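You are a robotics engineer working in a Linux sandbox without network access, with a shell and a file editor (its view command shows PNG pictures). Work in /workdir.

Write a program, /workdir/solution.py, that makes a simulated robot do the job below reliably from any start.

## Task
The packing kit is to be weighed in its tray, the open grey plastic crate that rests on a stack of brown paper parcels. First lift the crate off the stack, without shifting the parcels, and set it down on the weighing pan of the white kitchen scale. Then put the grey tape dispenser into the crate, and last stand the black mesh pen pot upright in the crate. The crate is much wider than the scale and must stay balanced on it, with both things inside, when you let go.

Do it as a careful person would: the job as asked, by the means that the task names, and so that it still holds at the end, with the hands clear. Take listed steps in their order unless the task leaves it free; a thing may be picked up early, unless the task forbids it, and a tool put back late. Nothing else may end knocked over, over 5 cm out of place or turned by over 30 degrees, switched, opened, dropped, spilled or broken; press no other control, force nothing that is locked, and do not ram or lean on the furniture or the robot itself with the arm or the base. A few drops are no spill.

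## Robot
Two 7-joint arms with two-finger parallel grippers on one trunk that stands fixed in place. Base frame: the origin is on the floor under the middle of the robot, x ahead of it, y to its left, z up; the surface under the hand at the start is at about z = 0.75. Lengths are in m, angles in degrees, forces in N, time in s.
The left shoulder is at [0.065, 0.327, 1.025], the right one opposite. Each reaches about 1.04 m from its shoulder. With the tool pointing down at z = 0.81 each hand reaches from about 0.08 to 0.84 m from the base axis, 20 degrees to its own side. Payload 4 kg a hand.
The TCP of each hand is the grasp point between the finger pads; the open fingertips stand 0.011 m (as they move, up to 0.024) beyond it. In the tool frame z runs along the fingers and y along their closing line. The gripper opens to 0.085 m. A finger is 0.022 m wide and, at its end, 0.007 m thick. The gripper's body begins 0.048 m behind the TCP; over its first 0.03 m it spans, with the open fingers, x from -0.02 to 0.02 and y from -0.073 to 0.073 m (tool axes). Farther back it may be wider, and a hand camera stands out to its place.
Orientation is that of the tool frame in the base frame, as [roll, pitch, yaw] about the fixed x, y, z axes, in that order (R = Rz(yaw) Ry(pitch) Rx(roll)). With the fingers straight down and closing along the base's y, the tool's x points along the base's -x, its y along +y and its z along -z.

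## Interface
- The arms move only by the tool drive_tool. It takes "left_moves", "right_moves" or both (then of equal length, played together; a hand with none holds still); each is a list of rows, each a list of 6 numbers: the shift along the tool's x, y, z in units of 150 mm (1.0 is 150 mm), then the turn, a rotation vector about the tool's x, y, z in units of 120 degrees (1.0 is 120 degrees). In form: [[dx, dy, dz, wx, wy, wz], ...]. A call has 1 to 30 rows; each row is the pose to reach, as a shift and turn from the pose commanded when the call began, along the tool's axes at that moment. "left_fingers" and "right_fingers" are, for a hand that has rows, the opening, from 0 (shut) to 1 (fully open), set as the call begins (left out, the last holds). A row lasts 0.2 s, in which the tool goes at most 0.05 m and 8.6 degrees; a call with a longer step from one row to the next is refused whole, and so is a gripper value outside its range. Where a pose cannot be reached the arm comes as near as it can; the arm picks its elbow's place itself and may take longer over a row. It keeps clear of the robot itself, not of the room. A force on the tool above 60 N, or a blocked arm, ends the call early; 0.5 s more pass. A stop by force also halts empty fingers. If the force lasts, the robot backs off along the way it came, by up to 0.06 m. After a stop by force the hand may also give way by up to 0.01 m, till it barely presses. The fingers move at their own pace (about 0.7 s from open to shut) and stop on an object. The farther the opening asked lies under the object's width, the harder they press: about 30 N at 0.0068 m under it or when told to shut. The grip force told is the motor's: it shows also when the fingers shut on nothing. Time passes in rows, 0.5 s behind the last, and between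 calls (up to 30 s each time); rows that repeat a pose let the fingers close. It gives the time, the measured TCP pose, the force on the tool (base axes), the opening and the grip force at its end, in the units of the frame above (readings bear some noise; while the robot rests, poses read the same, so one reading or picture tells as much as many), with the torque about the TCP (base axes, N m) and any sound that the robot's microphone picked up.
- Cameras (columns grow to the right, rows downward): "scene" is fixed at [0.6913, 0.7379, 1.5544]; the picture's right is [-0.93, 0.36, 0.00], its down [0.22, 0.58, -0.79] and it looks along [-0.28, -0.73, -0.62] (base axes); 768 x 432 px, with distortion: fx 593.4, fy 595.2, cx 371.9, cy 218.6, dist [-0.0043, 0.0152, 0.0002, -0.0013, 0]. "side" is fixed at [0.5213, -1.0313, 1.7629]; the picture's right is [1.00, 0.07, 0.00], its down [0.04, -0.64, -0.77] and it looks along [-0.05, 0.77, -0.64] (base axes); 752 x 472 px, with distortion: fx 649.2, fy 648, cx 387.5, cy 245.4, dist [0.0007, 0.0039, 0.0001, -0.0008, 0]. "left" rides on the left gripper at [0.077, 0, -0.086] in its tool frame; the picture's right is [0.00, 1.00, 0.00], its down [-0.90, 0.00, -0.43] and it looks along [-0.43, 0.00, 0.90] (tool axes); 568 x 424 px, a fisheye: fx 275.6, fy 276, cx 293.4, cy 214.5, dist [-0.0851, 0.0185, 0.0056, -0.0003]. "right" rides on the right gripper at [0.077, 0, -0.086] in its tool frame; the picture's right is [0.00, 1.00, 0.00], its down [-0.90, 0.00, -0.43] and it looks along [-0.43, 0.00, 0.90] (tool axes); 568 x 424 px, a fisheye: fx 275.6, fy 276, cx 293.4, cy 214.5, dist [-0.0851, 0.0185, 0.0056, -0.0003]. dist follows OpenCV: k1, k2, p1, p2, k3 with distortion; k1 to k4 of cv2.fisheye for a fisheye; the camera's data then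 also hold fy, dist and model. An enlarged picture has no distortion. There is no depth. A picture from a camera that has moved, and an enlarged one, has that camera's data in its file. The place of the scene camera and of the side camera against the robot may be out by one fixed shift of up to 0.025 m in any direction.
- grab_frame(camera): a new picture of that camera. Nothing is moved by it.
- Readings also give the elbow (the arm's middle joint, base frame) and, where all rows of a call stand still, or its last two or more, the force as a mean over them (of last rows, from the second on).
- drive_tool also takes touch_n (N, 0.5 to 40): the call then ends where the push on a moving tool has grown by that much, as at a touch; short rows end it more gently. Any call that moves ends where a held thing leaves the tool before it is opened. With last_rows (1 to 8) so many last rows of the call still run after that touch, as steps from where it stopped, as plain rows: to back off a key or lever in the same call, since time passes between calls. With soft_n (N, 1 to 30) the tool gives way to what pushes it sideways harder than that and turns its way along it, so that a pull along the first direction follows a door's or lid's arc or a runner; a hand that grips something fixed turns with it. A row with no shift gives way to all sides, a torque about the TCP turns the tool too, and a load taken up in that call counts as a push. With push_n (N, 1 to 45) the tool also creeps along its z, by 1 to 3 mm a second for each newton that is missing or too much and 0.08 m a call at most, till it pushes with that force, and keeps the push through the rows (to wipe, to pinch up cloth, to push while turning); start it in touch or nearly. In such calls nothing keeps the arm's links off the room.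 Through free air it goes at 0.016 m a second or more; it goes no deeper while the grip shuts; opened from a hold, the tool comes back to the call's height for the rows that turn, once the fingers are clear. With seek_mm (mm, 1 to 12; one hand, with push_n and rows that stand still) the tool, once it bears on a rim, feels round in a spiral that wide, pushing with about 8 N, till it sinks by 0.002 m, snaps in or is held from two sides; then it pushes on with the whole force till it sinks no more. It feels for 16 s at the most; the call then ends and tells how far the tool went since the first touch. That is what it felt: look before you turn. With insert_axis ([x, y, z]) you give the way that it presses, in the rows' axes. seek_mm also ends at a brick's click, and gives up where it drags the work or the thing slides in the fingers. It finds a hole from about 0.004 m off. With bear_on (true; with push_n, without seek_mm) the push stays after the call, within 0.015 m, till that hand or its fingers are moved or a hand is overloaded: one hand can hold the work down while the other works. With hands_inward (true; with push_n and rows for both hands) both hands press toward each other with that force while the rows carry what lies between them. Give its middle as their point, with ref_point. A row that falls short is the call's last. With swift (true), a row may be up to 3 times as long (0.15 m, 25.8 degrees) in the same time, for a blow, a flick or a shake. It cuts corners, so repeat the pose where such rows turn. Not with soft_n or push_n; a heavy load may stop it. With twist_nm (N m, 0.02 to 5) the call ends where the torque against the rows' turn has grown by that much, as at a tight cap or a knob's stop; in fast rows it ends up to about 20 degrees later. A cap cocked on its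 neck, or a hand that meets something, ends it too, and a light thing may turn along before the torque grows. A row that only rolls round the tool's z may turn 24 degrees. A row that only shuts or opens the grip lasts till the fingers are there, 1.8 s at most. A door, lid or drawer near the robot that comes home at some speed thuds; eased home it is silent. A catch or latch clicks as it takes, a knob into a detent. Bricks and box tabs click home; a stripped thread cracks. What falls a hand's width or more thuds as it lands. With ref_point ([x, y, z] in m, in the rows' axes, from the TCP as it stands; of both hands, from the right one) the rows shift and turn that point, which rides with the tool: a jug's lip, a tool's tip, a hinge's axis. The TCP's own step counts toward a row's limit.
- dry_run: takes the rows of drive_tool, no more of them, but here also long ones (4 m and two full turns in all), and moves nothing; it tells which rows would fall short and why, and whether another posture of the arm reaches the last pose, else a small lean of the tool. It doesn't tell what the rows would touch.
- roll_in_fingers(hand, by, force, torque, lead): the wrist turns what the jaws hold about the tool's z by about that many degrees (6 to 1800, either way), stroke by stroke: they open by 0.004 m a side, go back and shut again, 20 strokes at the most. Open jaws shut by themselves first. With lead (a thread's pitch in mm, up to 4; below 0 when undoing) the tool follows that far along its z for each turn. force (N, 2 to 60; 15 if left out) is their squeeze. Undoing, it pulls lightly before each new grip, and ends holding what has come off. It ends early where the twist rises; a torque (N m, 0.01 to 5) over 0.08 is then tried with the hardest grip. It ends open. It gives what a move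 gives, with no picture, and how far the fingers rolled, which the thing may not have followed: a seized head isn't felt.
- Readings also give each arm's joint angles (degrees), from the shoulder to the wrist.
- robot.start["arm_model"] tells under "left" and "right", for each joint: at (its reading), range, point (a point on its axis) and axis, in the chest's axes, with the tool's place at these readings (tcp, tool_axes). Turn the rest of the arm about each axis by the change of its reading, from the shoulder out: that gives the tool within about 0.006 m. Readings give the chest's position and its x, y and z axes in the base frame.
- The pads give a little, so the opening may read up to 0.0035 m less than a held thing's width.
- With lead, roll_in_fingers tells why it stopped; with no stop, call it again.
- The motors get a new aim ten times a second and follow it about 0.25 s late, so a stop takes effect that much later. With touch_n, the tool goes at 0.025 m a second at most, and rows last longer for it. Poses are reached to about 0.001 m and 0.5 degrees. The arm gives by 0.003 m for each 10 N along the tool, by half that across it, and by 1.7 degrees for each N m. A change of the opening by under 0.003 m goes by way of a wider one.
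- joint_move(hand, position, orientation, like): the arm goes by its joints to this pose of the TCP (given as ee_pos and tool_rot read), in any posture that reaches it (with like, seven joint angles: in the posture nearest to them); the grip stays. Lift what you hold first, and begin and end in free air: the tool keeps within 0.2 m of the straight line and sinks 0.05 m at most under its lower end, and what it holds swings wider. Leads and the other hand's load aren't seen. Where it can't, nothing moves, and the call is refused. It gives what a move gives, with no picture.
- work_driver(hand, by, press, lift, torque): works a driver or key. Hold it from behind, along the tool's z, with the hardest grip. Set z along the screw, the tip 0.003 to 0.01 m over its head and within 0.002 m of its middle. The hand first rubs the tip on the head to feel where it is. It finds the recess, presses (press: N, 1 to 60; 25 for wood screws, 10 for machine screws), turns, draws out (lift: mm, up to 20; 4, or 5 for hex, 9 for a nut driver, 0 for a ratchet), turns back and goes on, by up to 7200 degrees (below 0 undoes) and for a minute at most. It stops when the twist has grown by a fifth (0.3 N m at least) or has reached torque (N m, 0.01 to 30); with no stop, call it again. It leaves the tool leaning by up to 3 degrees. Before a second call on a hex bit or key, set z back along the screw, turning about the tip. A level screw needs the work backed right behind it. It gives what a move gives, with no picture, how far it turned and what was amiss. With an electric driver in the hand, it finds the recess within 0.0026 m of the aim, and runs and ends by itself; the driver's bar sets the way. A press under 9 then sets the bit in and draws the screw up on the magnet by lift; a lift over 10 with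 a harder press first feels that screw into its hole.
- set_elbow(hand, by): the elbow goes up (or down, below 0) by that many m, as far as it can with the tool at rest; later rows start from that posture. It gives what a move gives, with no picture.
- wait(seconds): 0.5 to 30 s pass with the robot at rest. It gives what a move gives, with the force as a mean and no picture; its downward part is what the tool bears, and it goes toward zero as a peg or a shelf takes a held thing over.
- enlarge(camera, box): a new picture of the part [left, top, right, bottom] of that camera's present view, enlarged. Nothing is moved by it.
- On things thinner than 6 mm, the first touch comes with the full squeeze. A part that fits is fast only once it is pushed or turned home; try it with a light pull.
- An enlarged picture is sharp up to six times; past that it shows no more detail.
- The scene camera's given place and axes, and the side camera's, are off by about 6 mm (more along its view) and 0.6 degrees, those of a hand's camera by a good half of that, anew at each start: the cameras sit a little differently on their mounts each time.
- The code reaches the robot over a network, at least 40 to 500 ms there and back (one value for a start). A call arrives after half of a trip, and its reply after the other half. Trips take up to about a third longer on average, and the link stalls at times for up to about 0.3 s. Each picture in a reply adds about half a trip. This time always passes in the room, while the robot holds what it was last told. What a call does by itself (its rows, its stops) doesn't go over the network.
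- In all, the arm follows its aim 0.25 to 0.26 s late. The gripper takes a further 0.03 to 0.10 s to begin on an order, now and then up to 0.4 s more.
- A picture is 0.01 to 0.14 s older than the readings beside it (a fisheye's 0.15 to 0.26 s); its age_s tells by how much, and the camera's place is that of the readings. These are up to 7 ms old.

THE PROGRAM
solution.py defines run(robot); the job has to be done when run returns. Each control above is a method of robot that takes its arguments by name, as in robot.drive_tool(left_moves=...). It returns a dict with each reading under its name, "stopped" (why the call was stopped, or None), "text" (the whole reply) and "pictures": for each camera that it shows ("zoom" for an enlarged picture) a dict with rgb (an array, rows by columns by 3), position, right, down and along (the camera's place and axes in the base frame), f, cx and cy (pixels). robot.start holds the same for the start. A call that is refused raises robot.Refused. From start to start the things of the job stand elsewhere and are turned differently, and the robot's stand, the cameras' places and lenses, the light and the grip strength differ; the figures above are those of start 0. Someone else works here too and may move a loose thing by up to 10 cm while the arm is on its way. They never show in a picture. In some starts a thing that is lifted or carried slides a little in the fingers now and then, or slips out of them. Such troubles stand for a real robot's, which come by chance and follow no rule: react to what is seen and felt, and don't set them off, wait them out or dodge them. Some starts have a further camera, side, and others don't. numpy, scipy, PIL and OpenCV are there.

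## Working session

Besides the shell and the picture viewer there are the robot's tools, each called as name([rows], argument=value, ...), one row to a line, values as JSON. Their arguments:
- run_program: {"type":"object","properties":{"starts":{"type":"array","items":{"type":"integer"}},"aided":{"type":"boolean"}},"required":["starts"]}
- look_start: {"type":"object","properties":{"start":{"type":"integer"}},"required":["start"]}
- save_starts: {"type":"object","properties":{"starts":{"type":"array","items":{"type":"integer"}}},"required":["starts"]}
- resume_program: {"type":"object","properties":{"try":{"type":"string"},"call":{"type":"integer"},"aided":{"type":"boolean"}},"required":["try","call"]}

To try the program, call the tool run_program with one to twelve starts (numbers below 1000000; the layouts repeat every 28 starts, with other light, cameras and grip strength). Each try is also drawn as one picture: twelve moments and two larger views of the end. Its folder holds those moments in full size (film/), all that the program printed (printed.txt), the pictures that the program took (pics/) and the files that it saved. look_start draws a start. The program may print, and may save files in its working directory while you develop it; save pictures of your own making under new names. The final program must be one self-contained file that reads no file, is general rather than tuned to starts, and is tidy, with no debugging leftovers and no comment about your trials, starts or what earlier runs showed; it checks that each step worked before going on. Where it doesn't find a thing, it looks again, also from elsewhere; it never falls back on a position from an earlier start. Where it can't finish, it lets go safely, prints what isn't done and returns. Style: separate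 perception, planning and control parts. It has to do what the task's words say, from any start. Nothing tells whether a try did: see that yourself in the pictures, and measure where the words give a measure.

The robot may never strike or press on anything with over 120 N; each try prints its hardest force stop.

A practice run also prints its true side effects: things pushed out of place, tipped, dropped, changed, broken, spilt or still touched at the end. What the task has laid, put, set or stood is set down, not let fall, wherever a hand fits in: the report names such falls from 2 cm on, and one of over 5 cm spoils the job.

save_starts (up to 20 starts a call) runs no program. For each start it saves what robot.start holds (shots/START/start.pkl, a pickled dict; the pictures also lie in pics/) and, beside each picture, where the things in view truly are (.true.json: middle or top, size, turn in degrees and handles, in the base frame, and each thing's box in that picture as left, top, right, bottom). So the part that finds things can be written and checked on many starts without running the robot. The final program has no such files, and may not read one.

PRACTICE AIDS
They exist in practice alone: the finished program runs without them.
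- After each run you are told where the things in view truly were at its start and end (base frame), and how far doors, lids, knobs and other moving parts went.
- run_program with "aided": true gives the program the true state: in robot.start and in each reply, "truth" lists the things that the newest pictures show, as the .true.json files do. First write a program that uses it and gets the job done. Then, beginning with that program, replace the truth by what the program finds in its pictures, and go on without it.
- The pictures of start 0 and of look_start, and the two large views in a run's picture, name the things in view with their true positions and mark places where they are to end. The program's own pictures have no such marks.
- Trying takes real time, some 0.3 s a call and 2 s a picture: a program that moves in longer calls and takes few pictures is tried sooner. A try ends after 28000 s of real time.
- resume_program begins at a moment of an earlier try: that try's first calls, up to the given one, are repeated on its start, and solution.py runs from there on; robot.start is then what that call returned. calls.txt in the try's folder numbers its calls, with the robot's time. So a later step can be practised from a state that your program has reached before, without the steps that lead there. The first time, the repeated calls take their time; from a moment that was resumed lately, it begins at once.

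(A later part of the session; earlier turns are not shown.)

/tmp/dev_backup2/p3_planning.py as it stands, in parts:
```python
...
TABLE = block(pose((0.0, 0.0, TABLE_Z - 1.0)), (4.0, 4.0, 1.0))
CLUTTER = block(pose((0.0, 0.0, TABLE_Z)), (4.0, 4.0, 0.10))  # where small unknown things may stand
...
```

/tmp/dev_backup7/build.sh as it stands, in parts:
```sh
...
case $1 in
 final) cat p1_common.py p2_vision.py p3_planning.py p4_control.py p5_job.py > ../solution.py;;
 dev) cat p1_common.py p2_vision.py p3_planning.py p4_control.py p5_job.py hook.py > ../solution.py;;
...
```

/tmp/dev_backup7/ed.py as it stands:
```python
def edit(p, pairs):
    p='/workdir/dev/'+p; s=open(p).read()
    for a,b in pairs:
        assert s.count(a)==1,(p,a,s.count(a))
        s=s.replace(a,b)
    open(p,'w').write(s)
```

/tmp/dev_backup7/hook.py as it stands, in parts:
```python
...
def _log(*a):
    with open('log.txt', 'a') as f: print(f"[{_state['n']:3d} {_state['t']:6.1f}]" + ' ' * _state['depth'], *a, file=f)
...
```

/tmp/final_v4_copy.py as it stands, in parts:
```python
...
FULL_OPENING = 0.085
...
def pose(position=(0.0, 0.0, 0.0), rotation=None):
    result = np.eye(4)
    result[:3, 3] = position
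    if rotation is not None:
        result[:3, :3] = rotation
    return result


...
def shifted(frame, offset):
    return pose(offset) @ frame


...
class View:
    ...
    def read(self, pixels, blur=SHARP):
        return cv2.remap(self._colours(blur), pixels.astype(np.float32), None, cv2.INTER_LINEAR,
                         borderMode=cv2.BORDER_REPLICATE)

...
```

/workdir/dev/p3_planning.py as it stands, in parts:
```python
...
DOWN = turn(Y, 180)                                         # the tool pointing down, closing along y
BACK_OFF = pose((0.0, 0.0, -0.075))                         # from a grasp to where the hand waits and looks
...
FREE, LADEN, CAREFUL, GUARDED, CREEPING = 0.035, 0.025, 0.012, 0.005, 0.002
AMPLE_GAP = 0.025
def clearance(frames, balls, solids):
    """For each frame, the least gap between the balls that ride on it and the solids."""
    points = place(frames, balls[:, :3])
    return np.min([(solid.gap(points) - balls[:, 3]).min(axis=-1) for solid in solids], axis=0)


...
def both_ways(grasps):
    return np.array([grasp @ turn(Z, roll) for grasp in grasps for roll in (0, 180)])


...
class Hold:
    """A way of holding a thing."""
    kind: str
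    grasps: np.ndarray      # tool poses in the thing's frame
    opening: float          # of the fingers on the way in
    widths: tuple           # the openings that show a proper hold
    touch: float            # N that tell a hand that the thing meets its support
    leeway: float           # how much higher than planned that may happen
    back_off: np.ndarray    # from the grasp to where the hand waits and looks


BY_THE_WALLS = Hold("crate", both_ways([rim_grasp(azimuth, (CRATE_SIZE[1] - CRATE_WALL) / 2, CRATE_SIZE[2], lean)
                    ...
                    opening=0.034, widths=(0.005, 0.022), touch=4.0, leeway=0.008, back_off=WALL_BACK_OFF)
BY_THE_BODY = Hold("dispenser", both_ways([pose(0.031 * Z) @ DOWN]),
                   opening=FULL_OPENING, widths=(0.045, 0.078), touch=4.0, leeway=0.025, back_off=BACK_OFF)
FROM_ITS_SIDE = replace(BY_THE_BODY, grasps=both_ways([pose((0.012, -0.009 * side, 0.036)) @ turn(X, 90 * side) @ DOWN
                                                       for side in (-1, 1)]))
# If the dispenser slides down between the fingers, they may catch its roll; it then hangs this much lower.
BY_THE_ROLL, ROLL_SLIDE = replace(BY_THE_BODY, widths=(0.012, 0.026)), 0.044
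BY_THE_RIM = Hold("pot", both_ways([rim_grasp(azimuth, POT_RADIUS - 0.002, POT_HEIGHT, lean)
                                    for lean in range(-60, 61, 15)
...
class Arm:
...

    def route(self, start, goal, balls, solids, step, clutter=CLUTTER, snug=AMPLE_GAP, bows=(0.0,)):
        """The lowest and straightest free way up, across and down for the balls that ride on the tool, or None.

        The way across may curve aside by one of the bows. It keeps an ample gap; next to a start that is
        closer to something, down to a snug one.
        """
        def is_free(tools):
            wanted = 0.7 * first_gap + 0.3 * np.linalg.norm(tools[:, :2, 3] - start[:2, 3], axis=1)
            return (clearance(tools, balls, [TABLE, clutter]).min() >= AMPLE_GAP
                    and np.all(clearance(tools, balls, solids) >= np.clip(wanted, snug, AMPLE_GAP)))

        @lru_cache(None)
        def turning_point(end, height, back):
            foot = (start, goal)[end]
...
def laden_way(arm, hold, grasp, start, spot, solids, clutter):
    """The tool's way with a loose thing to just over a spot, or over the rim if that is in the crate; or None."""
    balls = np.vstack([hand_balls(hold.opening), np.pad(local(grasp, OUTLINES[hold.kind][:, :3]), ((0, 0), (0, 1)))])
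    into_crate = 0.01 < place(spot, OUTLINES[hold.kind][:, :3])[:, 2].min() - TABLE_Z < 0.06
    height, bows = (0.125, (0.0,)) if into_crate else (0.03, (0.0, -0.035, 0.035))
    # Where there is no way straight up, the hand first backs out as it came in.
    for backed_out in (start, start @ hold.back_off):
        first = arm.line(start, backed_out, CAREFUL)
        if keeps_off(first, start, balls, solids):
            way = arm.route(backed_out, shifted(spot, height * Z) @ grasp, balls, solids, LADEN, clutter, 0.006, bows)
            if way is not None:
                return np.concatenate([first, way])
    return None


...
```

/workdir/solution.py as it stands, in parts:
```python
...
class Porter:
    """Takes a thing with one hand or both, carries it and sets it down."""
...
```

```bash
cd /workdir; sed -n 468,562p dev/p2_vision.py; sed -n 656,717p dev/p2_vision.py; sed -n 753,842p dev/p2_vision.py; cat dev/sab.py
```

```text
@dataclass
class Matches:
    """Edge pieces of a shape and the places in one picture where they were seen."""
    view: View
    points: np.ndarray
    pixels: np.ndarray
    normals: np.ndarray
    weights: np.ndarray
    crowded: np.ndarray

    def errors(self, frame, camera=None):
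        return np.sum((self.view.project(place(frame, self.points), camera) - self.pixels) * self.normals, axis=1)


def match_edges(view, shape, frame, reach, screens):
    """Looks across each visible edge piece, up to reach pixels either way, for its colour step."""
    visible = shape.fitted & shape.visible(view, frame, screens)
    if visible.sum() < 12:
        return None
    edges, inward = (part[visible] for part in shape.silhouette(local(frame, view.eye)))
    points, axes, colour = place(frame, edges), frame[:3, :3].T, shape.colour[visible]
    pixels = view.project(points)
    tangents = unit(view.project(points + 0.001 * shape.along[visible] @ axes) - pixels)
    normals = np.stack([-tangents[:, 1], tangents[:, 0]], axis=1)
    inward = view.project(points + 0.001 * inward @ axes) - pixels
    normals *= np.where(np.sum(normals * inward, axis=1) < 0, -1, 1)[:, None]
    offsets = np.arange(-round(2 * reach) - 4, round(2 * reach) + 5) / 2
    across = pixels[:, None] + offsets[:, None] * normals[:, None]
    profile = np.mean([view.read(across + aside * tangents[:, None]) for aside in (-1.5, 0, 1.5)], axis=0)
    steps, offsets = profile[:, 6:] - profile[:, :-6], offsets[3:-3]
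    strength = np.where(colour.any(axis=1)[:, None], np.sum(steps * colour[:, None], axis=2),
                        np.linalg.norm(steps * (1.0, 1.5, 0.0), axis=2)) - np.abs(steps) @ shape.foreign
    left, middle, right = strength[:, :-2], strength[:, 1:-1], strength[:, 2:]
    offsets = offsets[1:-1]
    merit = np.where((middle >= left) & (middle > right), np.maximum(middle, 0), 0)
    pick = np.arange(len(points)), np.argmax(np.sqrt(merit) * np.exp(-0.5 * (offsets / reach) ** 2), axis=1)
    curvature = np.maximum(2 * middle[pick] - left[pick] - right[pick], 1e-6)
    found = offsets[pick[1]] + np.clip(0.25 * (right[pick] - left[pick]) / curvature, -0.25, 0.25)
    weights = np.clip((merit[pick] - 0.03) / 0.09, 0.0, 1.0)
    return Matches(view, edges, pixels + found[:, None] * normals, normals, weights, shape.crowded[visible])


def solve(errors_of, weights, spread, softness):
    """Robust least squares for a change whose parts are expected to lie within the given spread."""
    free = np.flatnonzero(spread)
    basis = np.diag(spread)[free]
    change = np.zeros(len(free))
    errors = errors_of(change @ basis)
    slopes = np.stack([(errors_of(0.01 * row) - errors) / 0.01 for row in basis], axis=1)
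    for scale in (3.0, 2.0, 1.4, 1.0, 1.0):
        trust = weights / (1.0 + ((errors + slopes @ change) / (scale * softness)) ** 2)
        change = np.linalg.solve(slopes.T @ (trust[:, None] * slopes) + np.eye(len(free)), -slopes.T @ (trust * errors))
    return change @ basis


@dataclass
class Sighting:
    kind: str
    frame: np.ndarray
    score: float      # the share of the visible edge pieces that the picture bears out
    seen: float       # the share of all edge pieces that it bears out
    matches: Matches

    @property
    def merit(self):
        return self.score * np.sqrt(self.seen)


def fit(view, kind, frame, screens, freedom=RESTING, slack=0.008):
    """Draws a shape, from a pose that is right to within slack, onto the edges in a picture."""
    shape, freedom = shape_of(kind, frame), np.maximum(ANYHOW if is_lying(frame) else freedom, view.doubt)
    scale = view.picture["f"] / np.linalg.norm(view.eye - frame[:3, 3])
    for share in (1.0, 1.0, 0.6, 0.35, 0.2, 0.0):
        own_walls = solids_of(kind, frame)[1:] if kind == "crate" else []
        reach = max(share * slack * scale, 0.002 * scale, 2.0)
        matches = match_edges(view, shape, frame, reach, [*screens, *own_walls])
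        if matches is None:
            return Sighting(kind, frame, 0.0, 0.0, None)
        softness = max(0.3 * share * slack * scale, 0.001 * scale, 1.0)
        weights = matches.weights * np.where(matches.crowded & (share > 0.3), 0.1, 1.0)
        frame = nudged(frame, solve(lambda change: matches.errors(nudged(frame, change)), weights, freedom, softness))
    borne_out = matches.weights * np.exp(-0.5 * (matches.errors(frame) / (1.3 * softness)) ** 2)
    borne_out *= shape.coat_fits(view, frame, screens)
    return Sighting(kind, frame, borne_out.mean(), borne_out.sum() / shape.fitted.sum(), matches)


def best_of(sightings, expected=False):
    """The best convincing sighting, or None. Less will do for a thing that is where it is expected."""
    def convincing(sighting):
        shape = shape_of(sighting.kind, sighting.frame)
        bar, least = (0.72 * shape.bar, 0.4 * shape.least) if expected else (shape.bar, shape.least)
        return sighting.score >= bar and sighting.seen >= least

    return max(filter(convincing, filter(None, sightings)), key=lambda sighting: sighting.merit, default=None)

def rests(kind, frame, others):
    """Whether a thing at this pose would rest on the surface under it."""
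    outline = place(frame, OUTLINES[kind][:, :3])
    return abs(outline[:, 2].min() - support_height(others, outline.mean(axis=0))) < 0.005


def recognise(view, kind, things, about, radius, fallen=False):
    return best_of(sightings_near(view, kind, things, about, radius, fallen))


def track(view, kind, things, held=False):
    """The sighting of a thing at about its known pose, or None."""
    frame, screens = things[kind], obstacles(things, without=(kind,))
    attitudes = [turn(Z, yaw) @ shifted(frame, -frame[:3, 3] * (1, 1, 0)) for yaw in (0, -4, 4)]
    starts = [frame, *Ballot(view, shape_of(kind, frame), frame[:3, 3], 0.02, screens).winners(attitudes, 2)]
    sightings = [fit(view, kind, start, screens, ANYHOW if held else RESTING) for start in starts]
    if kind == "crate" and not held:
        leaning = fit(view, kind, fit(view, kind, frame, screens, ANYHOW).frame, screens, ANYHOW)
        if tilt_of(leaning.frame) > LEVEL_WITHIN and leaning.merit > 1.2 * max(each.merit for each in sightings):
            sightings.append(leaning)
    return best_of(sightings, expected=True)


def is_still_there(view, kind, things):
    """Whether a close view, in which fingers hide part of a thing, bears out its known pose."""
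    frame, screens = things[kind], obstacles(things, without=(kind,))
    if shape_of(kind, frame) is MeshModel:
        return MeshModel([view], middles_of(kind, frame), screens).judge(frame).score >= 0.72 * MeshModel.bar
    sighting = fit(view, kind, frame, screens)
    return sighting.score >= 0.6 * shape_of(kind, frame).bar and displacement(kind, frame, sighting.frame) <= 0.01


def right_way_round(views, things):
    """The crate's pose or its twin turned by half, whichever the views bear out: its holes lie off its middle."""
    screens = obstacles(things, without=("crate",))
    twins = things["crate"], things["crate"] @ pose(2 * HOLES_OFFSET * X) @ turn(Z, 180)
    return max(twins, key=lambda frame: sum(fit(view, "crate", frame, screens, slack=0.002).seen for view in views))


class Eyes:
    """The two hand cameras, with the errors of their mounts and their latest views."""

    def __init__(self, robot, body, scene):
        self.robot, self.body, self.scene = robot, body, scene
        self.mounts, self.doubt = {hand: np.eye(4) for hand in HANDS}, MOUNT_ERROR
        self.views = deque(maxlen=24)
        for hand in HANDS:
            self._keep(hand, robot.start["pictures"][hand])

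    def _keep(self, hand, picture):
        view = View(hand, picture, self.body.tool(hand), self.body.opening(hand))
        view.frame, view.doubt = view.stated @ self.mounts[hand], self.doubt
        self.views.append(view)
        return view

    def look(self, hand):
        view = self._keep(hand, self.robot.grab_frame(camera=hand)["pictures"][hand])
        if "pot" in self.scene.lost or self.scene.is_lying("pot"):
            view.closeups = [Closeup(view, self.robot.enlarge(camera=hand, box=box)["pictures"]["zoom"])
                             for box in Closeup.BOXES]
        return view

class Scene:
    """What is known of the things' places."""

    # Anywhere this far out something tall may stand, for all that is known before the survey.
    UNSURVEYED = block(pose((1.1, 0.0, TABLE_Z)), (1.0, 4.0, 0.45))

    def __init__(self):
        self.things = {}        # the pose of each thing whose place is known
        self.lost = {}          # where each of the others was last
        self.dropped = set()    # things that fell and haven't been set down since
        self.hint = None        # a doubtful sighting from the latest search
        self.surveyed = False
        self.clutter = CLUTTER  # where unknown things may be in the way of a carried one

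    def solids(self, without=()):
        """What a hand has to keep clear of."""
        solids = obstacles(self.things, without)
        if "crate" in self.lost:
            solids += solids_of("crate", self.lost["crate"])
        return solids if self.surveyed or "fan" in self.things else [*solids, self.UNSURVEYED]

    def is_lying(self, kind):
        return kind in self.things and is_lying(self.things[kind])

    def lose(self, kind):
        if kind in self.things:
            self.lost[kind] = self.things.pop(kind)

    def spot(self, kind, views):
        """Searches some views for a thing and tells whether it is in one."""
        sightings, last = [], self.lost.get(kind)
        for view in views:
            if kind == "stack":
                about, radius = self.things["crate"], 0.04
            else:
                ahead = view.eye + 0.15 * view.frame[:3, 2]
                about, radius = level_pose(*ahead, 0.0 if last is None else yaw_of(last)), 0.5
            sightings += sightings_near(view, kind, self.things, about, radius, kind in LOOSE and last is not None)
            if kind == "crate" and last is not None:
                sightings += sightings_near(view, kind, self.things, last, CRATE_FALLS_WITHIN, fallen=True)
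        sighting, self.hint = best_of(sightings), best_of(sightings, expected=True)
        if sighting is not None:
            self.things[kind] = sighting.frame
            self.lost.pop(kind, None)
        return sighting is not None

    def size_up_pot(self, views):
        """Fits the lying pot to several views at once, and tells whether they leave no doubt where its mouth is."""
        middle, others = middles_of("pot", self.things["pot"]), dict(self.things)
        del others["pot"]
        support, screens = support_height(others, middle), obstacles(others)
        best, *rivals = MeshModel(views, middle, screens).sightings(support, 8)
        if best.score < 0.85 * MeshModel.bar:
            self.lose("pot")
            raise Setback("the views of the lying pot don't agree")
        self.things["pot"] = stood_on(support, best, views[-1], screens).frame
        return all(rival.score < best.score - 0.04 or rival.frame[:3, 2] @ best.frame[:3, 2] > 0.7 for rival in rivals)

    def shows(self, view, kind):
        """Whether a view should show nearly all of a thing, and from near enough."""
        points = place(self.things[kind], shape_of(kind, self.things[kind]).points)
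        return (view.sees(points, obstacles(self.things, without=(kind,))).mean() > 0.9
                and distance(view.frame, self.things[kind]) < 0.55)

    def confirm(self, view, kind):
        """Brings a thing's pose up to date from a view. It is a setback if the thing has gone elsewhere."""
        before, sighting = self.things[kind], None
        if shape_of(kind, before) is not MeshModel:
            sighting = track(view, kind, self.things)
            nearby = recognise(view, kind, self.things, before, 0.13, fallen=is_lying(before))
            if nearby is not None and (sighting is None or nearby.merit > 1.15 * sighting.merit):
                sighting = nearby
        elif is_still_there(view, kind, self.things):
            return
        if sighting is None:
            self.lose(kind)
            raise Setback(f"the {kind} isn't seen where it was")
        moved = displacement(kind, before, sighting.frame) > (0.006 if kind == "scale" else 0.02)
        if moved or kind != "scale":
            self.things[kind] = sighting.frame
        if moved:
            raise Setback(f"the {kind} has moved")

    def glance(self, view, kinds):
        """Confirms those of the things that a view shows well."""
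        for kind in kinds:
            if kind in self.things and not self.is_lying(kind) and self.shows(view, kind):
                self.confirm(view, kind)


# ---- development only: lets things fall on purpose, to practise the recovery ----
_DROPS = __DROPS__
Job.REPEATS_ALLOWED = 3
Job.find.__closure__  # traced
_rng = [None]
_carry = Porter.carry
def _sab_carry(self, frames, touch=None):
    import inspect as _i
    kind = self.hold.kind; callers = [f.function for f in _i.stack()[1:4]]
    if _rng[0] is None: _rng[0] = np.random.default_rng(int(abs(self.body.robot.start['right_ee_pos'][0]) * 1e4) + _DROPS.get('seed', 0))
    rng = _rng[0]
    if kind == 'crate':
        key = round(float(self.body.robot.start['right_ee_pos'][0]), 3)
        if 'y' not in _DROPS:
            share = rng.uniform(*_DROPS.get('share', (0.3, 1.0))); _DROPS['y'] = self.scene.things['stack'][1, 3] - 0.4 * share
        due = 'bring_crate' in callers and len(frames) > 2 and frames[-1][1, 3] <= _DROPS['y']
    else: due = 'bring_thing' in callers and self.hold is not BY_THE_GIRTH and frames[:, 2, 3].max() > 0.85 and rng.random() < _DROPS.get('p', 0.45)
    if kind != 'crate' and _DROPS.get('over'): due = 'lower' in callers and 0.775 < frames[-1][2, 3] + 0.015 < 0.79
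    if not (due and _DROPS.get(kind, 0) > 0): return _carry(self, frames, touch)
    _DROPS[kind] -= 1
    frames = np.asarray(frames); k = max(1, int(rng.uniform(0.0, 0.98) * (len(frames) - 1)))
    if _DROPS.get('over'): k = 2
    if kind == 'crate': k = max(1, min(int(np.argmax(frames[:, 1, 3] <= _DROPS.pop('y'))), len(frames) - 1))
    hands = list(self.grasps) if kind != 'crate' or _DROPS.get('both') else [HANDS[rng.integers(2)]]
    _carry(self, frames[:k]); _log('SABOTAGE', kind, hands, k, len(frames), _fmt(frames[k]))
    a = {f'{h}_moves': self.body._rows(h, frames[k:k + 3] @ g) for h, g in self.grasps.items()}
    a.update({f'{h}_fingers': min(1.0, (self.body.opening(h) + (0.016 if kind == 'crate' else 0.008)) / FULL_OPENING) for h in hands})
    self.body.readings = self.body.robot.drive_tool(**a)
    self.body.readings = self.body.robot.wait(seconds=1.0)
    if kind != 'crate' or not _DROPS.get('both'): self.body.set_fingers(hands, 0.0)
    self.scene.things[kind] = self.held_pose()
    raise Slip('SABOTAGE slip %d' % _DROPS[kind])
Porter.carry = _sab_carry

_survey = Job.survey
def _sab_survey(self):
    _survey(self)
    if _DROPS.pop('tip', 0):
        self.pilot.rest('left'); self.scene.confirm(self.pilot.look_at(place(self.things['dispenser'], 0.03 * Z), 'right'), 'dispenser')
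        f = self.things['dispenser']; side = min((1, -1), key=lambda s: np.linalg.norm(place(f, (0, 0.08 * s, 0))[:2] - (0.40, -0.55)))
        arm = self.arms['right']
        roll = min((0, 180), key=lambda r: arm.strain(f @ DOWN @ turn(Z, r) @ pose(-0.1 * Z)))
        at = lambda y, z: f @ pose((0.025, side * y, z + 0.024)) @ DOWN @ turn(Z, roll)
        self.body.set_fingers(['right'], 0.0); self.pilot.go_to_first('right', [at(-0.03, 0.14)])
        for y, z in ((-0.03, 0.06), (0.0, 0.064), (0.03, 0.068), (0.06, 0.062), (0.085, 0.05), (0.085, 0.14)): self.pilot.go_straight({'right': at(y, z)}, GUARDED if z < 0.1 else CAREFUL)
        _log('SABOTAGE tip'); self.scene.lose('dispenser')
Job.survey = _sab_survey
```

```bash
cd /workdir/dev; cp -r /workdir/dev/p?_*.py /tmp/ 2>/dev/null; mkdir -p /tmp/v4src; cp p?_*.py /tmp/v4src/; cat > /tmp/e1.py <<'EOF'
exec(open('ed.py').read())
edit('p3_planning.py', [
("""    back_off: np.ndarray    # from the grasp to where the hand waits and looks
""",
"""    back_off: np.ndarray    # from the grasp to where the hand waits and looks
    sag: float = 0.0        # extra room to keep under the thing, which may slide or swing down in the fingers
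"""),
("""BY_THE_BODY = Hold("dispenser", both_ways([pose(0.031 * Z) @ DOWN]),
                   opening=FULL_OPENING, widths=(0.045, 0.078), touch=4.0, leeway=0.025, back_off=BACK_OFF)
""",
"""BY_THE_BODY = Hold("dispenser", both_ways([pose(0.031 * Z) @ DOWN]),
                   opening=FULL_OPENING, widths=(0.045, 0.078), touch=4.0, leeway=0.05, back_off=BACK_OFF, sag=0.03)
"""),
("""BY_THE_ROLL, ROLL_SLIDE = replace(BY_THE_BODY, widths=(0.012, 0.026)), 0.044
""",
"""BY_THE_ROLL, ROLL_SLIDE = replace(BY_THE_BODY, widths=(0.012, 0.026), leeway=0.025, sag=0.0), 0.044
"""),
("""    def route(self, start, goal, balls, solids, step, clutter=CLUTTER, snug=AMPLE_GAP, bows=(0.0,)):
""",
"""    def route(self, start, goal, balls, solids, step, clutter=CLUTTER, snug=AMPLE_GAP, bows=(0.0,), sag=0.0):
"""),
("""        The way across may curve aside by one of the bows. It keeps an ample gap; next to a start that is
        closer to something, down to a snug one.
""",
"""        The way across may curve aside by one of the bows. It keeps an ample gap, even if all sinks by the sag;
        next to a start that is closer to something, down to a snug one.
"""),
("""            return (clearance(tools, balls, [TABLE, clutter]).min() >= AMPLE_GAP
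                    and np.all(clearance(tools, balls, solids) >= np.clip(wanted, snug, AMPLE_GAP)))
""",
"""            return all(clearance(sunk, balls, [TABLE, clutter]).min() >= AMPLE_GAP
                       and np.all(clearance(sunk, balls, solids) >= np.clip(wanted, snug, AMPLE_GAP))
                       for sunk in (shifted(tools, -depth * Z) for depth in {sag, 0.0}))
"""),
("""    height, bows = (0.125, (0.0,)) if into_crate else (0.03, (0.0, -0.035, 0.035))
""",
"""    height, bows = (0.125, (0.0,)) if into_crate else (0.03, (0.0, -0.035, 0.035))
    goal = shifted(spot, (height + hold.sag) * Z) @ grasp
"""),
("""            way = arm.route(backed_out, shifted(spot, height * Z) @ grasp, balls, solids, LADEN, clutter, 0.006, bows)
""",
"""            way = arm.route(backed_out, goal, balls, solids, LADEN, clutter, snug=0.006, bows=bows, sag=hold.sag)
"""),
])
EOF
cat t_plan.py | head -70; cat build.sh; (time python3 t_plan.py usual) > /tmp/usual_v4.txt 2>&1; python3 /tmp/e1.py; ./build.sh dev; (time python3 t_plan.py usual) > /tmp/usual_v5.txt 2>&1; tail -35 /tmp/usual_v4.txt | cut -c1-200; echo; tail -35 /tmp/usual_v5.txt | cut -c1-200
```

```text
exec(open('/workdir/dev/t_pick.py').read().split("if __name__")[0])
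def scene_of(T): sc=Scene(); sc.things=T; sc.surveyed=True; return sc
class NoBare:
    def points(s,r): return np.array([[9.,9.,.75]])
    def room_at(s,p): return np.zeros(p.shape[:-1])
class Mat:
    def points(s,r): return np.array([(x,y,.75) for x in np.arange(0.33,0.48,0.015) for y in np.arange(-0.65,0.0,0.015)])
    def room_at(s,p): return np.minimum(np.minimum(p[...,0]-0.27,0.54-p[...,0]),p[...,1]+0.72)
def solve_it(T,arms,kind):
    sc=scene_of(T); tools={a.hand:a.rest for a in arms}; out=''
    for step in range(3):
        for hold,posture in ways_to_move(T,kind):
            if is_upright(posture):
                P=plan_transfers(arms,tools,sc,hold,spots_in_crate(T,kind),[])
                if P: T[kind]=P[0].spot; return out+'C'
        for hold,posture in ways_to_move(T,kind):
            P=plan_transfers(arms,tools,sc,hold,spots_aside(arms,T,kind,posture,T['crate'],Mat() if kind=='dispenser' else NoBare(),0.35),[],[footprint(T['crate'])])
            if P:
                T[kind]=P[0].spot; out+='p'
                if kind=='dispenser' and 20<tilt_of(T[kind])<45: out+='t'; T[kind]=level_pose(*T[kind][:2,3],0.86 if T[kind][2,3]>0.85 else 0.75,yaw_of(T[kind]))
                break
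        else: return out+'-'
    return out+'?'
if sys.argv[1]=='usual':
  for i in range(28):
    T=truth(i); s=pickle.load(open(f'/workdir/shots/{i}/start.pkl','rb')); arms=[Arm(h,s) for h in HANDS]; b=plan_berth(T); t0=time.time()
    skip=[k for k in LOOSE if is_in_the_way(arms,T,k,b)]; T['crate']=b
    for k in skip: del T[k]
    print(i,[solve_it(T,arms,k) for k in LOOSE if k in T],f'{time.time()-t0:.0f}s',end='; ',flush=True)
elif sys.argv[1].startswith('disp'):
  C=Counter(); rng=np.random.default_rng(0)
  for n in range(int(sys.argv[2])):
    i=n%28; T=truth(i); s=pickle.load(open(f'/workdir/shots/{i}/start.pkl','rb')); arms=[Arm(h,s) for h in HANDS]; T['crate']=plan_berth(T); home=T.pop('dispenser')
    if clearance(T['pot'],OUTLINES['pot'],[footprint(T['crate'])])<0.02: del T['pot']
    while True:
        post=postures('dispenser')[rng.integers(1,3)]
        if sys.argv[1]=='dispin': p=place(T['crate'],(rng.uniform(-.1,.05),rng.uniform(-.15,0),CRATE_FLOOR)); around=solids_of('crate',T['crate'])[1:]
        else: p=home[:3,3]+(*rng.uniform(-.08,.08,2),0); around=[footprint(T['crate'])]
        f=level_pose(*p,rng.uniform(0,360))@post; gap=clearance(f,OUTLINES['dispenser'],around)
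        if gap>0 and (sys.argv[1]!='dispin' or is_in_crate({**T,'dispenser':f},'dispenser')): break
    T['dispenser']=f; r=solve_it(T,arms,'dispenser'); C[r]+=1
    if r[-1]!='C': print(i,r,f[:2,3].round(2),round(yaw_of(f)),'gap',round(gap,3),len(pick_options(arms,{**T,'dispenser':f},FROM_ITS_SIDE)),flush=True)
  print(C)
else:
  C=Counter(); t0=time.time()
  for i,T,arms,gap in lying_cases(int(sys.argv[2]),sys.argv[1]=='inside'):
    f=T['pot']; r=solve_it(T,arms,'pot'); C[r]+=1
    if r[-1]!='C': print(i,r,local(T['crate'],middles_of('pot',f)).round(3)[:2],round(np.degrees(np.arctan2(f[1,2],f[0,2]))),'gap',round(gap,3),[len(pick_options(arms,{**T,'pot':f},h)) for h in (BY_THE_RIM,BY_THE_GIRTH)],flush=True)
  print(C,time.time()-t0)
#!/bin/bash
# usage: build.sh final|dev|<exp file>
cd /workdir/dev
case $1 in
 final) cat p1_common.py p2_vision.py p3_planning.py p4_control.py p5_job.py > ../solution.py;;
 dev) cat p1_common.py p2_vision.py p3_planning.py p4_control.py p5_job.py hook.py > ../solution.py;;
 *) cat p1_common.py p4_control.py $1 hook.py > ../solution.py;;
esac
python3 -c "import ast;ast.parse(open('/workdir/solution.py').read())" && wc -l ../solution.py
2310 ../solution.py
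0 ['C'] 8s; 1 ['C'] 4s; 2 ['C'] 4s; 3 ['C', 'C'] 14s; 4 ['C'] 4s; 5 ['C', 'C'] 10s; 6 ['C', 'C'] 11s; 7 ['C'] 4s; 8 ['C', 'C'] 9s; 9 ['C'] 4s; 10 ['C', 'C'] 8s; 11 ['C'] 2s; 12 ['C', 'C'] 8s; 13 ['C',
real	2m55.539s
user	2m51.936s
sys	0m1.272s

0 ['C'] 5s; 1 ['C'] 3s; 2 ['C'] 3s; 3 ['C', 'C'] 10s; 4 ['C'] 3s; 5 ['C', 'C'] 11s; 6 ['C', 'C'] 13s; 7 ['C'] 4s; 8 ['C', 'C'] 10s; 9 ['C'] 5s; 10 ['C', 'C'] 9s; 11 ['C'] 3s; 12 ['C', 'C'] 8s; 13 ['C'
real	3m3.011s
user	3m0.156s
sys	0m1.056s
```

```bash
cd /workdir/dev; head -1 /tmp/usual_v4.txt | sed 's/ [0-9]*s;/;/g' > /tmp/a; head -1 /tmp/usual_v5.txt | sed 's/ [0-9]*s;/;/g' > /tmp/b; cat /tmp/a; cat /tmp/b; cmp /tmp/a /tmp/b && echo same; grep -n "sag" p3_planning.py; (python3 t_plan.py disp 40 > /tmp/disp_v5.txt 2>&1 &) ; (python3 t_plan.py dispin 40 > /tmp/dispin_v5.txt 2>&1 &)
```

```text
0 ['C']; 1 ['C']; 2 ['C']; 3 ['C', 'C']; 4 ['C']; 5 ['C', 'C']; 6 ['C', 'C']; 7 ['C']; 8 ['C', 'C']; 9 ['C']; 10 ['C', 'C']; 11 ['C']; 12 ['C', 'C']; 13 ['C', 'C']; 14 ['C', 'C']; 15 ['C']; 16 []; 17 ['C', 'C']; 18 ['C']; 19 ['C', 'C']; 20 ['C']; 21 ['C', 'C']; 22 ['C']; 23 ['C', 'C']; 24 []; 25 []; 26 ['C', 'C']; 27 ['C', 'C']; 
0 ['C']; 1 ['C']; 2 ['C']; 3 ['C', 'C']; 4 ['C']; 5 ['C', 'C']; 6 ['C', 'C']; 7 ['C']; 8 ['C', 'C']; 9 ['C']; 10 ['C', 'C']; 11 ['C']; 12 ['C', 'C']; 13 ['C', 'C']; 14 ['C', 'C']; 15 ['C']; 16 []; 17 ['C', 'C']; 18 ['C']; 19 ['C', 'C']; 20 ['C']; 21 ['C', 'C']; 22 ['C']; 23 ['C', 'C']; 24 []; 25 []; 26 ['C', 'C']; 27 ['C', 'C']; 
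same
106:    sag: float = 0.0        # extra room to keep under the thing, which may slide or swing down in the fingers
113:                   opening=FULL_OPENING, widths=(0.045, 0.078), touch=4.0, leeway=0.05, back_off=BACK_OFF, sag=0.03)
117:BY_THE_ROLL, ROLL_SLIDE = replace(BY_THE_BODY, widths=(0.012, 0.026), leeway=0.025, sag=0.0), 0.044
196:    def route(self, start, goal, balls, solids, step, clutter=CLUTTER, snug=AMPLE_GAP, bows=(0.0,), sag=0.0):
199:        The way across may curve aside by one of the bows. It keeps an ample gap, even if all sinks by the sag;
206:                       for sunk in (shifted(tools, -depth * Z) for depth in {sag, 0.0}))
415:    goal = shifted(spot, (height + hold.sag) * Z) @ grasp
420:            way = arm.route(backed_out, goal, balls, solids, LADEN, clutter, snug=0.006, bows=bows, sag=hold.sag)
```

```bash
cd /workdir/dev; cat > sab2.py <<'EOF'


# ---- development only: the dispenser hangs lower than the program believes ----
_grip2 = Porter.grip
_left = [2]
def _sag_grip(self, hold, grasps):
    if hold is not BY_THE_BODY or not _left[0]: return _grip2(self, hold, grasps)
    _left[0] -= 1
    rng = np.random.default_rng(int(abs(self.body.robot.start['right_ee_pos'][0]) * 1e4) + _left[0])
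    sag = rng.uniform(0.021, 0.033); along = rng.uniform(-0.004, 0.014)
    still = globals()['is_still_there']; globals()['is_still_there'] = lambda *a: True
    try: _grip2(self, hold, {h: pose((along, 0, sag)) @ g for h, g in grasps.items()})
    finally: globals()['is_still_there'] = still
    _log('SABOTAGE sag', sag, along, [self.body.opening(h) for h in grasps])
    self.grasps = dict(grasps)
Porter.grip = _sag_grip
EOF
./build.sh dev; cat sab2.py >> ../solution.py; python3 -c "import ast;ast.parse(open('/workdir/solution.py').read())"
```

```text
2310 ../solution.py
```

run_program(starts=[168,3,5,6,8,10], aided=true)

```text
start 168: the program ran to its end; ended at 315 s after 122 calls; force stops 0; side effects: none; picture: runs/041_start168/film.png
truly, at the start (base frame, m): delivery crate middle [0.41, 0.25, 0.92], turned -90.0 degrees; kitchen scale pan top [0.458, -0.15, 0.768], turned -90.0 degrees; tape dispenser middle [0.324, -0.349, 0.786], turned 23.0 degrees; crate top [0.41, 0.25, 0.872], turned -90.0 degrees; pen pot middle [0.771, 0.115, 0.799], turned -28.0 degrees; wrapped pack of box blanks middle [0.41, 0.25, 0.832], turned -90.0 degrees; wrapped pack of box blanks middle [0.41, 0.25, 0.777], turned -90.0 degrees; kitchen scale tare button middle [0.354, -0.205, 0.769], slid to -0.0 (shut 0.0, open 0.002); kitchen scale middle [0.44, -0.15, 0.759], turned -90.0 degrees
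truly, at the end (base frame, m): delivery crate middle [0.509, -0.15, 0.828], turned -80.0 degrees; kitchen scale pan top [0.458, -0.15, 0.768], turned -90.0 degrees; tape dispenser middle [0.464, -0.198, 0.816], turned 75.0 degrees; crate top [0.509, -0.15, 0.78], turned -80.0 degrees; pen pot middle [0.474, -0.055, 0.829], turned -34.0 degrees; ink pad middle [0.549, -0.555, 0.757], turned -90.0 degrees; marker pen middle [0.58, -0.67, 0.759], turned -2.0 degrees
truly, parts that move: kitchen scale tare button slides from 0 (shut) to 2 (open) mm: -0 at the start, -0 to -0 on the way, -0 at the end; desk fan vanes turns from 0 (shut) to 180 (open) degrees: -0 at the start, -0 to -0 on the way, -0 at the end; desk fan speed dial turns from 0 (shut) to 120 (open) degrees: 0 at the start, 0 to 0 on the way, 0 at the end; top green box blank tuck flap turns from 90 (shut) to 0 (open) degrees: -0.1 at the start, -0.1 to -0.1 on the way, -0.1 at the end; green box blank tuck flap turns from 90 (shut) to 0 (open) degrees: 0 at the start, 0 to 0 on the way, 0 at the end; ink pad lid turns from 0 (shut) to 180 (open) degrees: 180 at the start, 180 to 180 on the way, 180 at the end; green box blank tuck flap turns from 90 (shut) to 0 (open) degrees: 0 at the start, 0 to 0 on the way, 0 at the end; green box blank tuck flap turns from 90 (shut) to 0 (open) degrees: 0 at the start, 0 to 0 on the way, 0 at the end
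The dispenser is set aside first.
Setback: the dispenser isn't seen where it was.
Setback: the held thing slipped out of the fingers.
Done: the kit stands in its crate on the scale.

start 3: the program ran to its end; ended at 272 s after 87 calls; force stops 0; side effects: none; picture: runs/041_start3/film.png
truly, at the start (base frame, m): delivery crate middle [0.46, 0.35, 0.92], turned -90.0 degrees; kitchen scale pan top [0.508, -0.05, 0.768], turned -90.0 degrees; tape dispenser middle [0.504, -0.406, 0.786], turned 90.0 degrees; crate top [0.46, 0.35, 0.872], turned -90.0 degrees; pen pot middle [0.9, 0.179, 0.799], turned -75.0 degrees; wrapped pack of box blanks middle [0.46, 0.35, 0.832], turned -90.0 degrees; kitchen scale tare button middle [0.404, -0.105, 0.769], slid to -0.0 (shut 0.0, open 0.002); kitchen scale middle [0.49, -0.05, 0.759], turned -90.0 degrees; wrapped pack of box blanks middle [0.46, 0.35, 0.777], turned -90.0 degrees; desk fan vanes middle [0.843, -0.04, 1.015], turned to -0.0 degrees (shut 0.0, open 180.0); top green box blank tuck flap middle [0.648, 0.413, 0.758], turned to -0.1 degrees (shut 90.0, open 0.0); green box blank tuck flap middle [0.645, 0.419, 0.754], turned to 0.0 degrees (shut 90.0, open 0.0); order card middle [0.6, -0.3, 0.75], turned -88.0 degrees; top green box blank left dust flap middle [0.72, 0.325, 0.758], turned to 0.0 degrees (shut 90.0, open 0.0); top green box blank lid middle [0.718, 0.414, 0.758], turned to 0.0 degrees (shut 90.0, open 0.0)
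truly, at the end (base frame, m): delivery crate middle [0.558, -0.05, 0.828], turned -81.0 degrees; kitchen scale pan top [0.508, -0.05, 0.768], turned -90.0 degrees; tape dispenser middle [0.517, -0.086, 0.816], turned 90.0 degrees; crate top [0.558, -0.05, 0.78], turned -81.0 degrees; pen pot middle [0.539, 0.054, 0.829], turned -104.0 degrees; wrapped pack of box blanks middle [0.46, 0.35, 0.832], turned -90.0 degrees; wrapped pack of box blanks middle [0.46, 0.35, 0.777], turned -90.0 degrees
truly, parts that move: kitchen scale tare button slides from 0 (shut) to 2 (open) mm: -0 at the start, -0 to -0 on the way, -0 at the end; desk fan vanes turns from 0 (shut) to 180 (open) degrees: -0 at the start, -0 to -0 on the way, -0 at the end; top green box blank tuck flap turns from 90 (shut) to 0 (open) degrees: -0.1 at the start, -0.1 to -0.1 on the way, -0.1 at the end; green box blank tuck flap turns from 90 (shut) to 0 (open) degrees: 0 at the start, 0 to 0 on the way, 0 at the end; top green box blank left dust flap turns from 90 (shut) to 0 (open) degrees: 0 at the start, 0 to 0 on the way, 0 at the end; top green box blank lid turns from 90 (shut) to 0 (open) degrees: 0 at the start, 0 to 0 on the way, 0 at the end; green box blank right dust flap turns from 90 (shut) to 0 (open) degrees: -0 at the start, -0 to -0 on the way, -0 at the end; top green box blank right dust flap turns from 90 (shut) to 0 (open) degrees: -0 at the start, -0 to -0 on the way, -0 at the end
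Done: the kit stands in its crate on the scale.

start 5: the program ran to its end; ended at 248 s after 92 calls; force stops 0; side effects: none; picture: runs/041_start5/film.png
truly, at the start (base frame, m): delivery crate middle [0.51, 0.35, 0.92], turned -90.0 degrees; kitchen scale pan top [0.558, -0.05, 0.768], turned -90.0 degrees; tape dispenser middle [0.424, -0.535, 0.786], turned 100.0 degrees; crate top [0.51, 0.35, 0.872], turned -90.0 degrees; pen pot middle [0.83, 0.182, 0.799], turned -106.0 degrees; kitchen scale tare button middle [0.454, -0.105, 0.769], slid to -0.0 (shut 0.0, open 0.002); wrapped pack of box blanks middle [0.51, 0.35, 0.832], turned -90.0 degrees; kitchen scale middle [0.54, -0.05, 0.759], turned -90.0 degrees; wrapped pack of box blanks middle [0.51, 0.35, 0.777], turned -90.0 degrees
truly, at the end (base frame, m): delivery crate middle [0.611, -0.053, 0.828], turned -81.0 degrees; kitchen scale pan top [0.558, -0.05, 0.768], turned -90.0 degrees; tape dispenser middle [0.572, -0.089, 0.816], turned 105.0 degrees; crate top [0.611, -0.053, 0.78], turned -81.0 degrees; pen pot middle [0.65, 0.004, 0.829], turned -105.0 degrees; wrapped pack of box blanks middle [0.51, 0.35, 0.832], turned -90.0 degrees
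truly, parts that move: kitchen scale tare button slides from 0 (shut) to 2 (open) mm: -0 at the start, -0 to -0 on the way, -0 at the end; desk fan vanes turns from 0 (shut) to 180 (open) degrees: -0 at the start, -0 to -0 on the way, -0 at the end; top green box blank tuck flap turns from 90 (shut) to 0 (open) degrees: -0.1 at the start, -0.1 to -0.1 on the way, -0.1 at the end; green box blank tuck flap turns from 90 (shut) to 0 (open) degrees: 0 at the start, 0 to 0 on the way, 0 at the end; green box blank tuck flap turns from 90 (shut) to 0 (open) degrees: -0 at the start, -0 to -0 on the way, -0 at the end; top green box blank left dust flap turns from 90 (shut) to 0 (open) degrees: 0 at the start, 0 to 0 on the way, 0 at the end; top green box blank lid turns from 90 (shut) to 0 (open) degrees: 0 at the start, 0 to 0 on the way, 0 at the end; top green box blank right dust flap turns from 90 (shut) to 0 (open) degrees: -0 at the start, -0 to -0 on the way, -0 at the end
Done: the kit stands in its crate on the scale.

start 6: the program ran to its end; ended at 629 s after 246 calls; force stops 0; side effects: none; picture: runs/041_start6/film.png
truly, at the start (base frame, m): delivery crate middle [0.41, 0.3, 0.92], turned -90.0 degrees; kitchen scale pan top [0.458, -0.1, 0.768], turned -90.0 degrees; tape dispenser middle [0.397, -0.419, 0.786], turned -42.0 degrees; crate top [0.41, 0.3, 0.872], turned -90.0 degrees; pen pot middle [0.622, 0.171, 0.799], turned -18.0 degrees; wrapped pack of box blanks middle [0.41, 0.3, 0.832], turned -90.0 degrees; kitchen scale middle [0.44, -0.1, 0.759], turned -90.0 degrees; kitchen scale tare button middle [0.354, -0.155, 0.769], slid to -0.0 (shut 0.0, open 0.002); desk fan vanes middle [0.793, -0.09, 1.015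], turned to -0.0 degrees (shut 0.0, open 180.0); wrapped pack of box blanks middle [0.41, 0.3, 0.777], turned -90.0 degrees; order card middle [0.55, -0.35, 0.75], turned -88.0 degrees
truly, at the end (base frame, m): delivery crate middle [0.512, -0.097, 0.828], turned -80.0 degrees; kitchen scale pan top [0.458, -0.1, 0.768], turned -90.0 degrees; tape dispenser middle [0.473, -0.131, 0.816], turned -45.0 degrees; crate top [0.512, -0.097, 0.78], turned -80.0 degrees; pen pot middle [0.5, -0.022, 0.829], turned 14.0 degrees; wrapped pack of box blanks middle [0.41, 0.3, 0.832], turned -90.0 degrees; ink pad middle [0.549, -0.505, 0.757], turned -90.0 degrees; marker pen middle [0.58, -0.62, 0.759], turned -2.0 degrees; sponge middle [0.58, -0.72, 0.766]
truly, parts that move: kitchen scale tare button slides from 0 (shut) to 2 (open) mm: -0 at the start, -0 to -0 on the way, -0 at the end; desk fan vanes turns from 0 (shut) to 180 (open) degrees: -0 at the start, -0 to -0 on the way, -0 at the end; desk fan speed dial turns from 0 (shut) to 120 (open) degrees: 0 at the start, 0 to 0 on the way, 0 at the end; top green box blank tuck flap turns from 90 (shut) to 0 (open) degrees: -0.1 at the start, -0.1 to -0.1 on the way, -0.1 at the end; green box blank tuck flap turns from 90 (shut) to 0 (open) degrees: 0 at the start, 0 to 0 on the way, 0 at the end; green box blank tuck flap turns from 90 (shut) to 0 (open) degrees: 0 at the start, 0 to 0 on the way, 0 at the end; green box blank tuck flap turns from 90 (shut) to 0 (open) degrees: 0 at the start, 0 to 0 on the way, 0 at the end; top green box blank right dust flap turns from 90 (shut) to 0 (open) degrees: -0 at the start, -0 to -0 on the way, -0 at the end
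Setback: the dispenser has moved.
The dispenser is set aside first.
The crate goes back onto the parcels for now: the dispenser is too close to it.
The dispenser is set aside first.
Setback: the held thing slipped out of the fingers.
The dispenser is set aside first.
Setback: the held thing slipped out of the fingers.
The dispenser is set aside first.
Setback: the held thing slipped out of the fingers.
Done: the kit stands in its crate on the scale.

start 8: the program ran to its end; ended at 267 s after 91 calls; force stops 0; side effects: none; picture: runs/041_start8/film.png
truly, at the start (base frame, m): delivery crate middle [0.51, 0.35, 0.92], turned -90.0 degrees; kitchen scale pan top [0.558, -0.05, 0.768], turned -90.0 degrees; tape dispenser middle [0.394, -0.461, 0.786], turned -147.0 degrees; crate top [0.51, 0.35, 0.872], turned -90.0 degrees; pen pot middle [0.791, 0.207, 0.799], turned -165.0 degrees; wrapped pack of box blanks middle [0.51, 0.35, 0.832], turned -90.0 degrees; wrapped pack of box blanks middle [0.51, 0.35, 0.777], turned -90.0 degrees; kitchen scale tare button middle [0.454, -0.105, 0.769], slid to -0.0 (shut 0.0, open 0.002); kitchen scale middle [0.54, -0.05, 0.759], turned -90.0 degrees
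truly, at the end (base frame, m): delivery crate middle [0.611, -0.051, 0.828], turned -80.0 degrees; kitchen scale pan top [0.558, -0.05, 0.768], turned -90.0 degrees; tape dispenser middle [0.576, -0.079, 0.816], turned -105.0 degrees; crate top [0.611, -0.051, 0.78], turned -80.0 degrees; pen pot middle [0.523, 0.038, 0.829], turned 134.0 degrees; wrapped pack of box blanks middle [0.51, 0.35, 0.832], turned -90.0 degrees
truly, parts that move: kitchen scale tare button slides from 0 (shut) to 2 (open) mm: -0 at the start, -0 to -0 on the way, -0 at the end; desk fan vanes turns from 0 (shut) to 180 (open) degrees: -0 at the start, -0 to -0 on the way, -0 at the end; top green box blank tuck flap turns from 90 (shut) to 0 (open) degrees: -0.1 at the start, -0.1 to -0.1 on the way, -0.1 at the end; top green box blank left dust flap turns from 90 (shut) to 0 (open) degrees: 0 at the start, 0 to 0 on the way, 0 at the end; top green box blank lid turns from 90 (shut) to 0 (open) degrees: 0 at the start, 0 to 0 on the way, 0 at the end; top green box blank right dust flap turns from 90 (shut) to 0 (open) degrees: -0 at the start, -0 to -0 on the way, -0 at the end; green box blank right dust flap turns from 90 (shut) to 0 (open) degrees: -0 at the start, -0 to -0 on the way, -0 at the end; green box blank right dust flap turns from 90 (shut) to 0 (open) degrees: -0 at the start, -0 to -0 on the way, -0 at the end
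Done: the kit stands in its crate on the scale.

start 10: the program ran to its end; ended at 249 s after 88 calls; force stops 0; side effects: none; picture: runs/041_start10/film.png
truly, at the start (base frame, m): delivery crate middle [0.41, 0.3, 0.92], turned -90.0 degrees; kitchen scale pan top [0.458, -0.1, 0.768], turned -90.0 degrees; tape dispenser middle [0.33, -0.362, 0.786], turned -71.0 degrees; crate top [0.41, 0.3, 0.872], turned -90.0 degrees; pen pot middle [0.773, 0.137, 0.799], turned 123.0 degrees; kitchen scale middle [0.44, -0.1, 0.759], turned -90.0 degrees; kitchen scale tare button middle [0.354, -0.155, 0.769], slid to -0.0 (shut 0.0, open 0.002); wrapped pack of box blanks middle [0.41, 0.3, 0.832], turned -90.0 degrees; desk fan vanes middle [0.793, -0.09, 1.015], turned to -0.0 degrees (shut 0.0, open 180.0); wrapped pack of box blanks middle [0.41, 0.3, 0.777], turned -90.0 degrees; order card middle [0.55, -0.35, 0.75], turned -88.0 degrees; desk fan speed dial middle [0.765, -0.09, 0.797], turned to 0.0 degrees (shut 0.0, open 120.0)
truly, at the end (base frame, m): delivery crate middle [0.51, -0.101, 0.828], turned -81.0 degrees; kitchen scale pan top [0.458, -0.1, 0.768], turned -90.0 degrees; tape dispenser middle [0.469, -0.136, 0.816], turned -75.0 degrees; crate top [0.51, -0.101, 0.78], turned -81.0 degrees; pen pot middle [0.491, -0.001, 0.829], turned 116.0 degrees; wrapped pack of box blanks middle [0.41, 0.3, 0.832], turned -90.0 degrees; ink pad middle [0.549, -0.505, 0.757], turned -90.0 degrees; marker pen middle [0.58, -0.62, 0.759], turned -2.0 degrees; sponge middle [0.58, -0.72, 0.766]
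truly, parts that move: kitchen scale tare button slides from 0 (shut) to 2 (open) mm: -0 at the start, -0 to -0 on the way, -0 at the end; desk fan vanes turns from 0 (shut) to 180 (open) degrees: -0 at the start, -0 to -0 on the way, -0 at the end; desk fan speed dial turns from 0 (shut) to 120 (open) degrees: 0 at the start, 0 to 0 on the way, 0 at the end; top green box blank tuck flap turns from 90 (shut) to 0 (open) degrees: -0.1 at the start, -0.1 to -0.1 on the way, -0.1 at the end; green box blank tuck flap turns from 90 (shut) to 0 (open) degrees: 0 at the start, 0 to 0 on the way, 0 at the end; green box blank tuck flap turns from 90 (shut) to 0 (open) degrees: -0 at the start, -0 to -0 on the way, -0 at the end; green box blank right dust flap turns from 90 (shut) to 0 (open) degrees: -0 at the start, -0 to -0 on the way, -0 at the end; top green box blank right dust flap turns from 90 (shut) to 0 (open) degrees: -0 at the start, -0 to -0 on the way, -0 at the end
Done: the kit stands in its crate on the scale.
```

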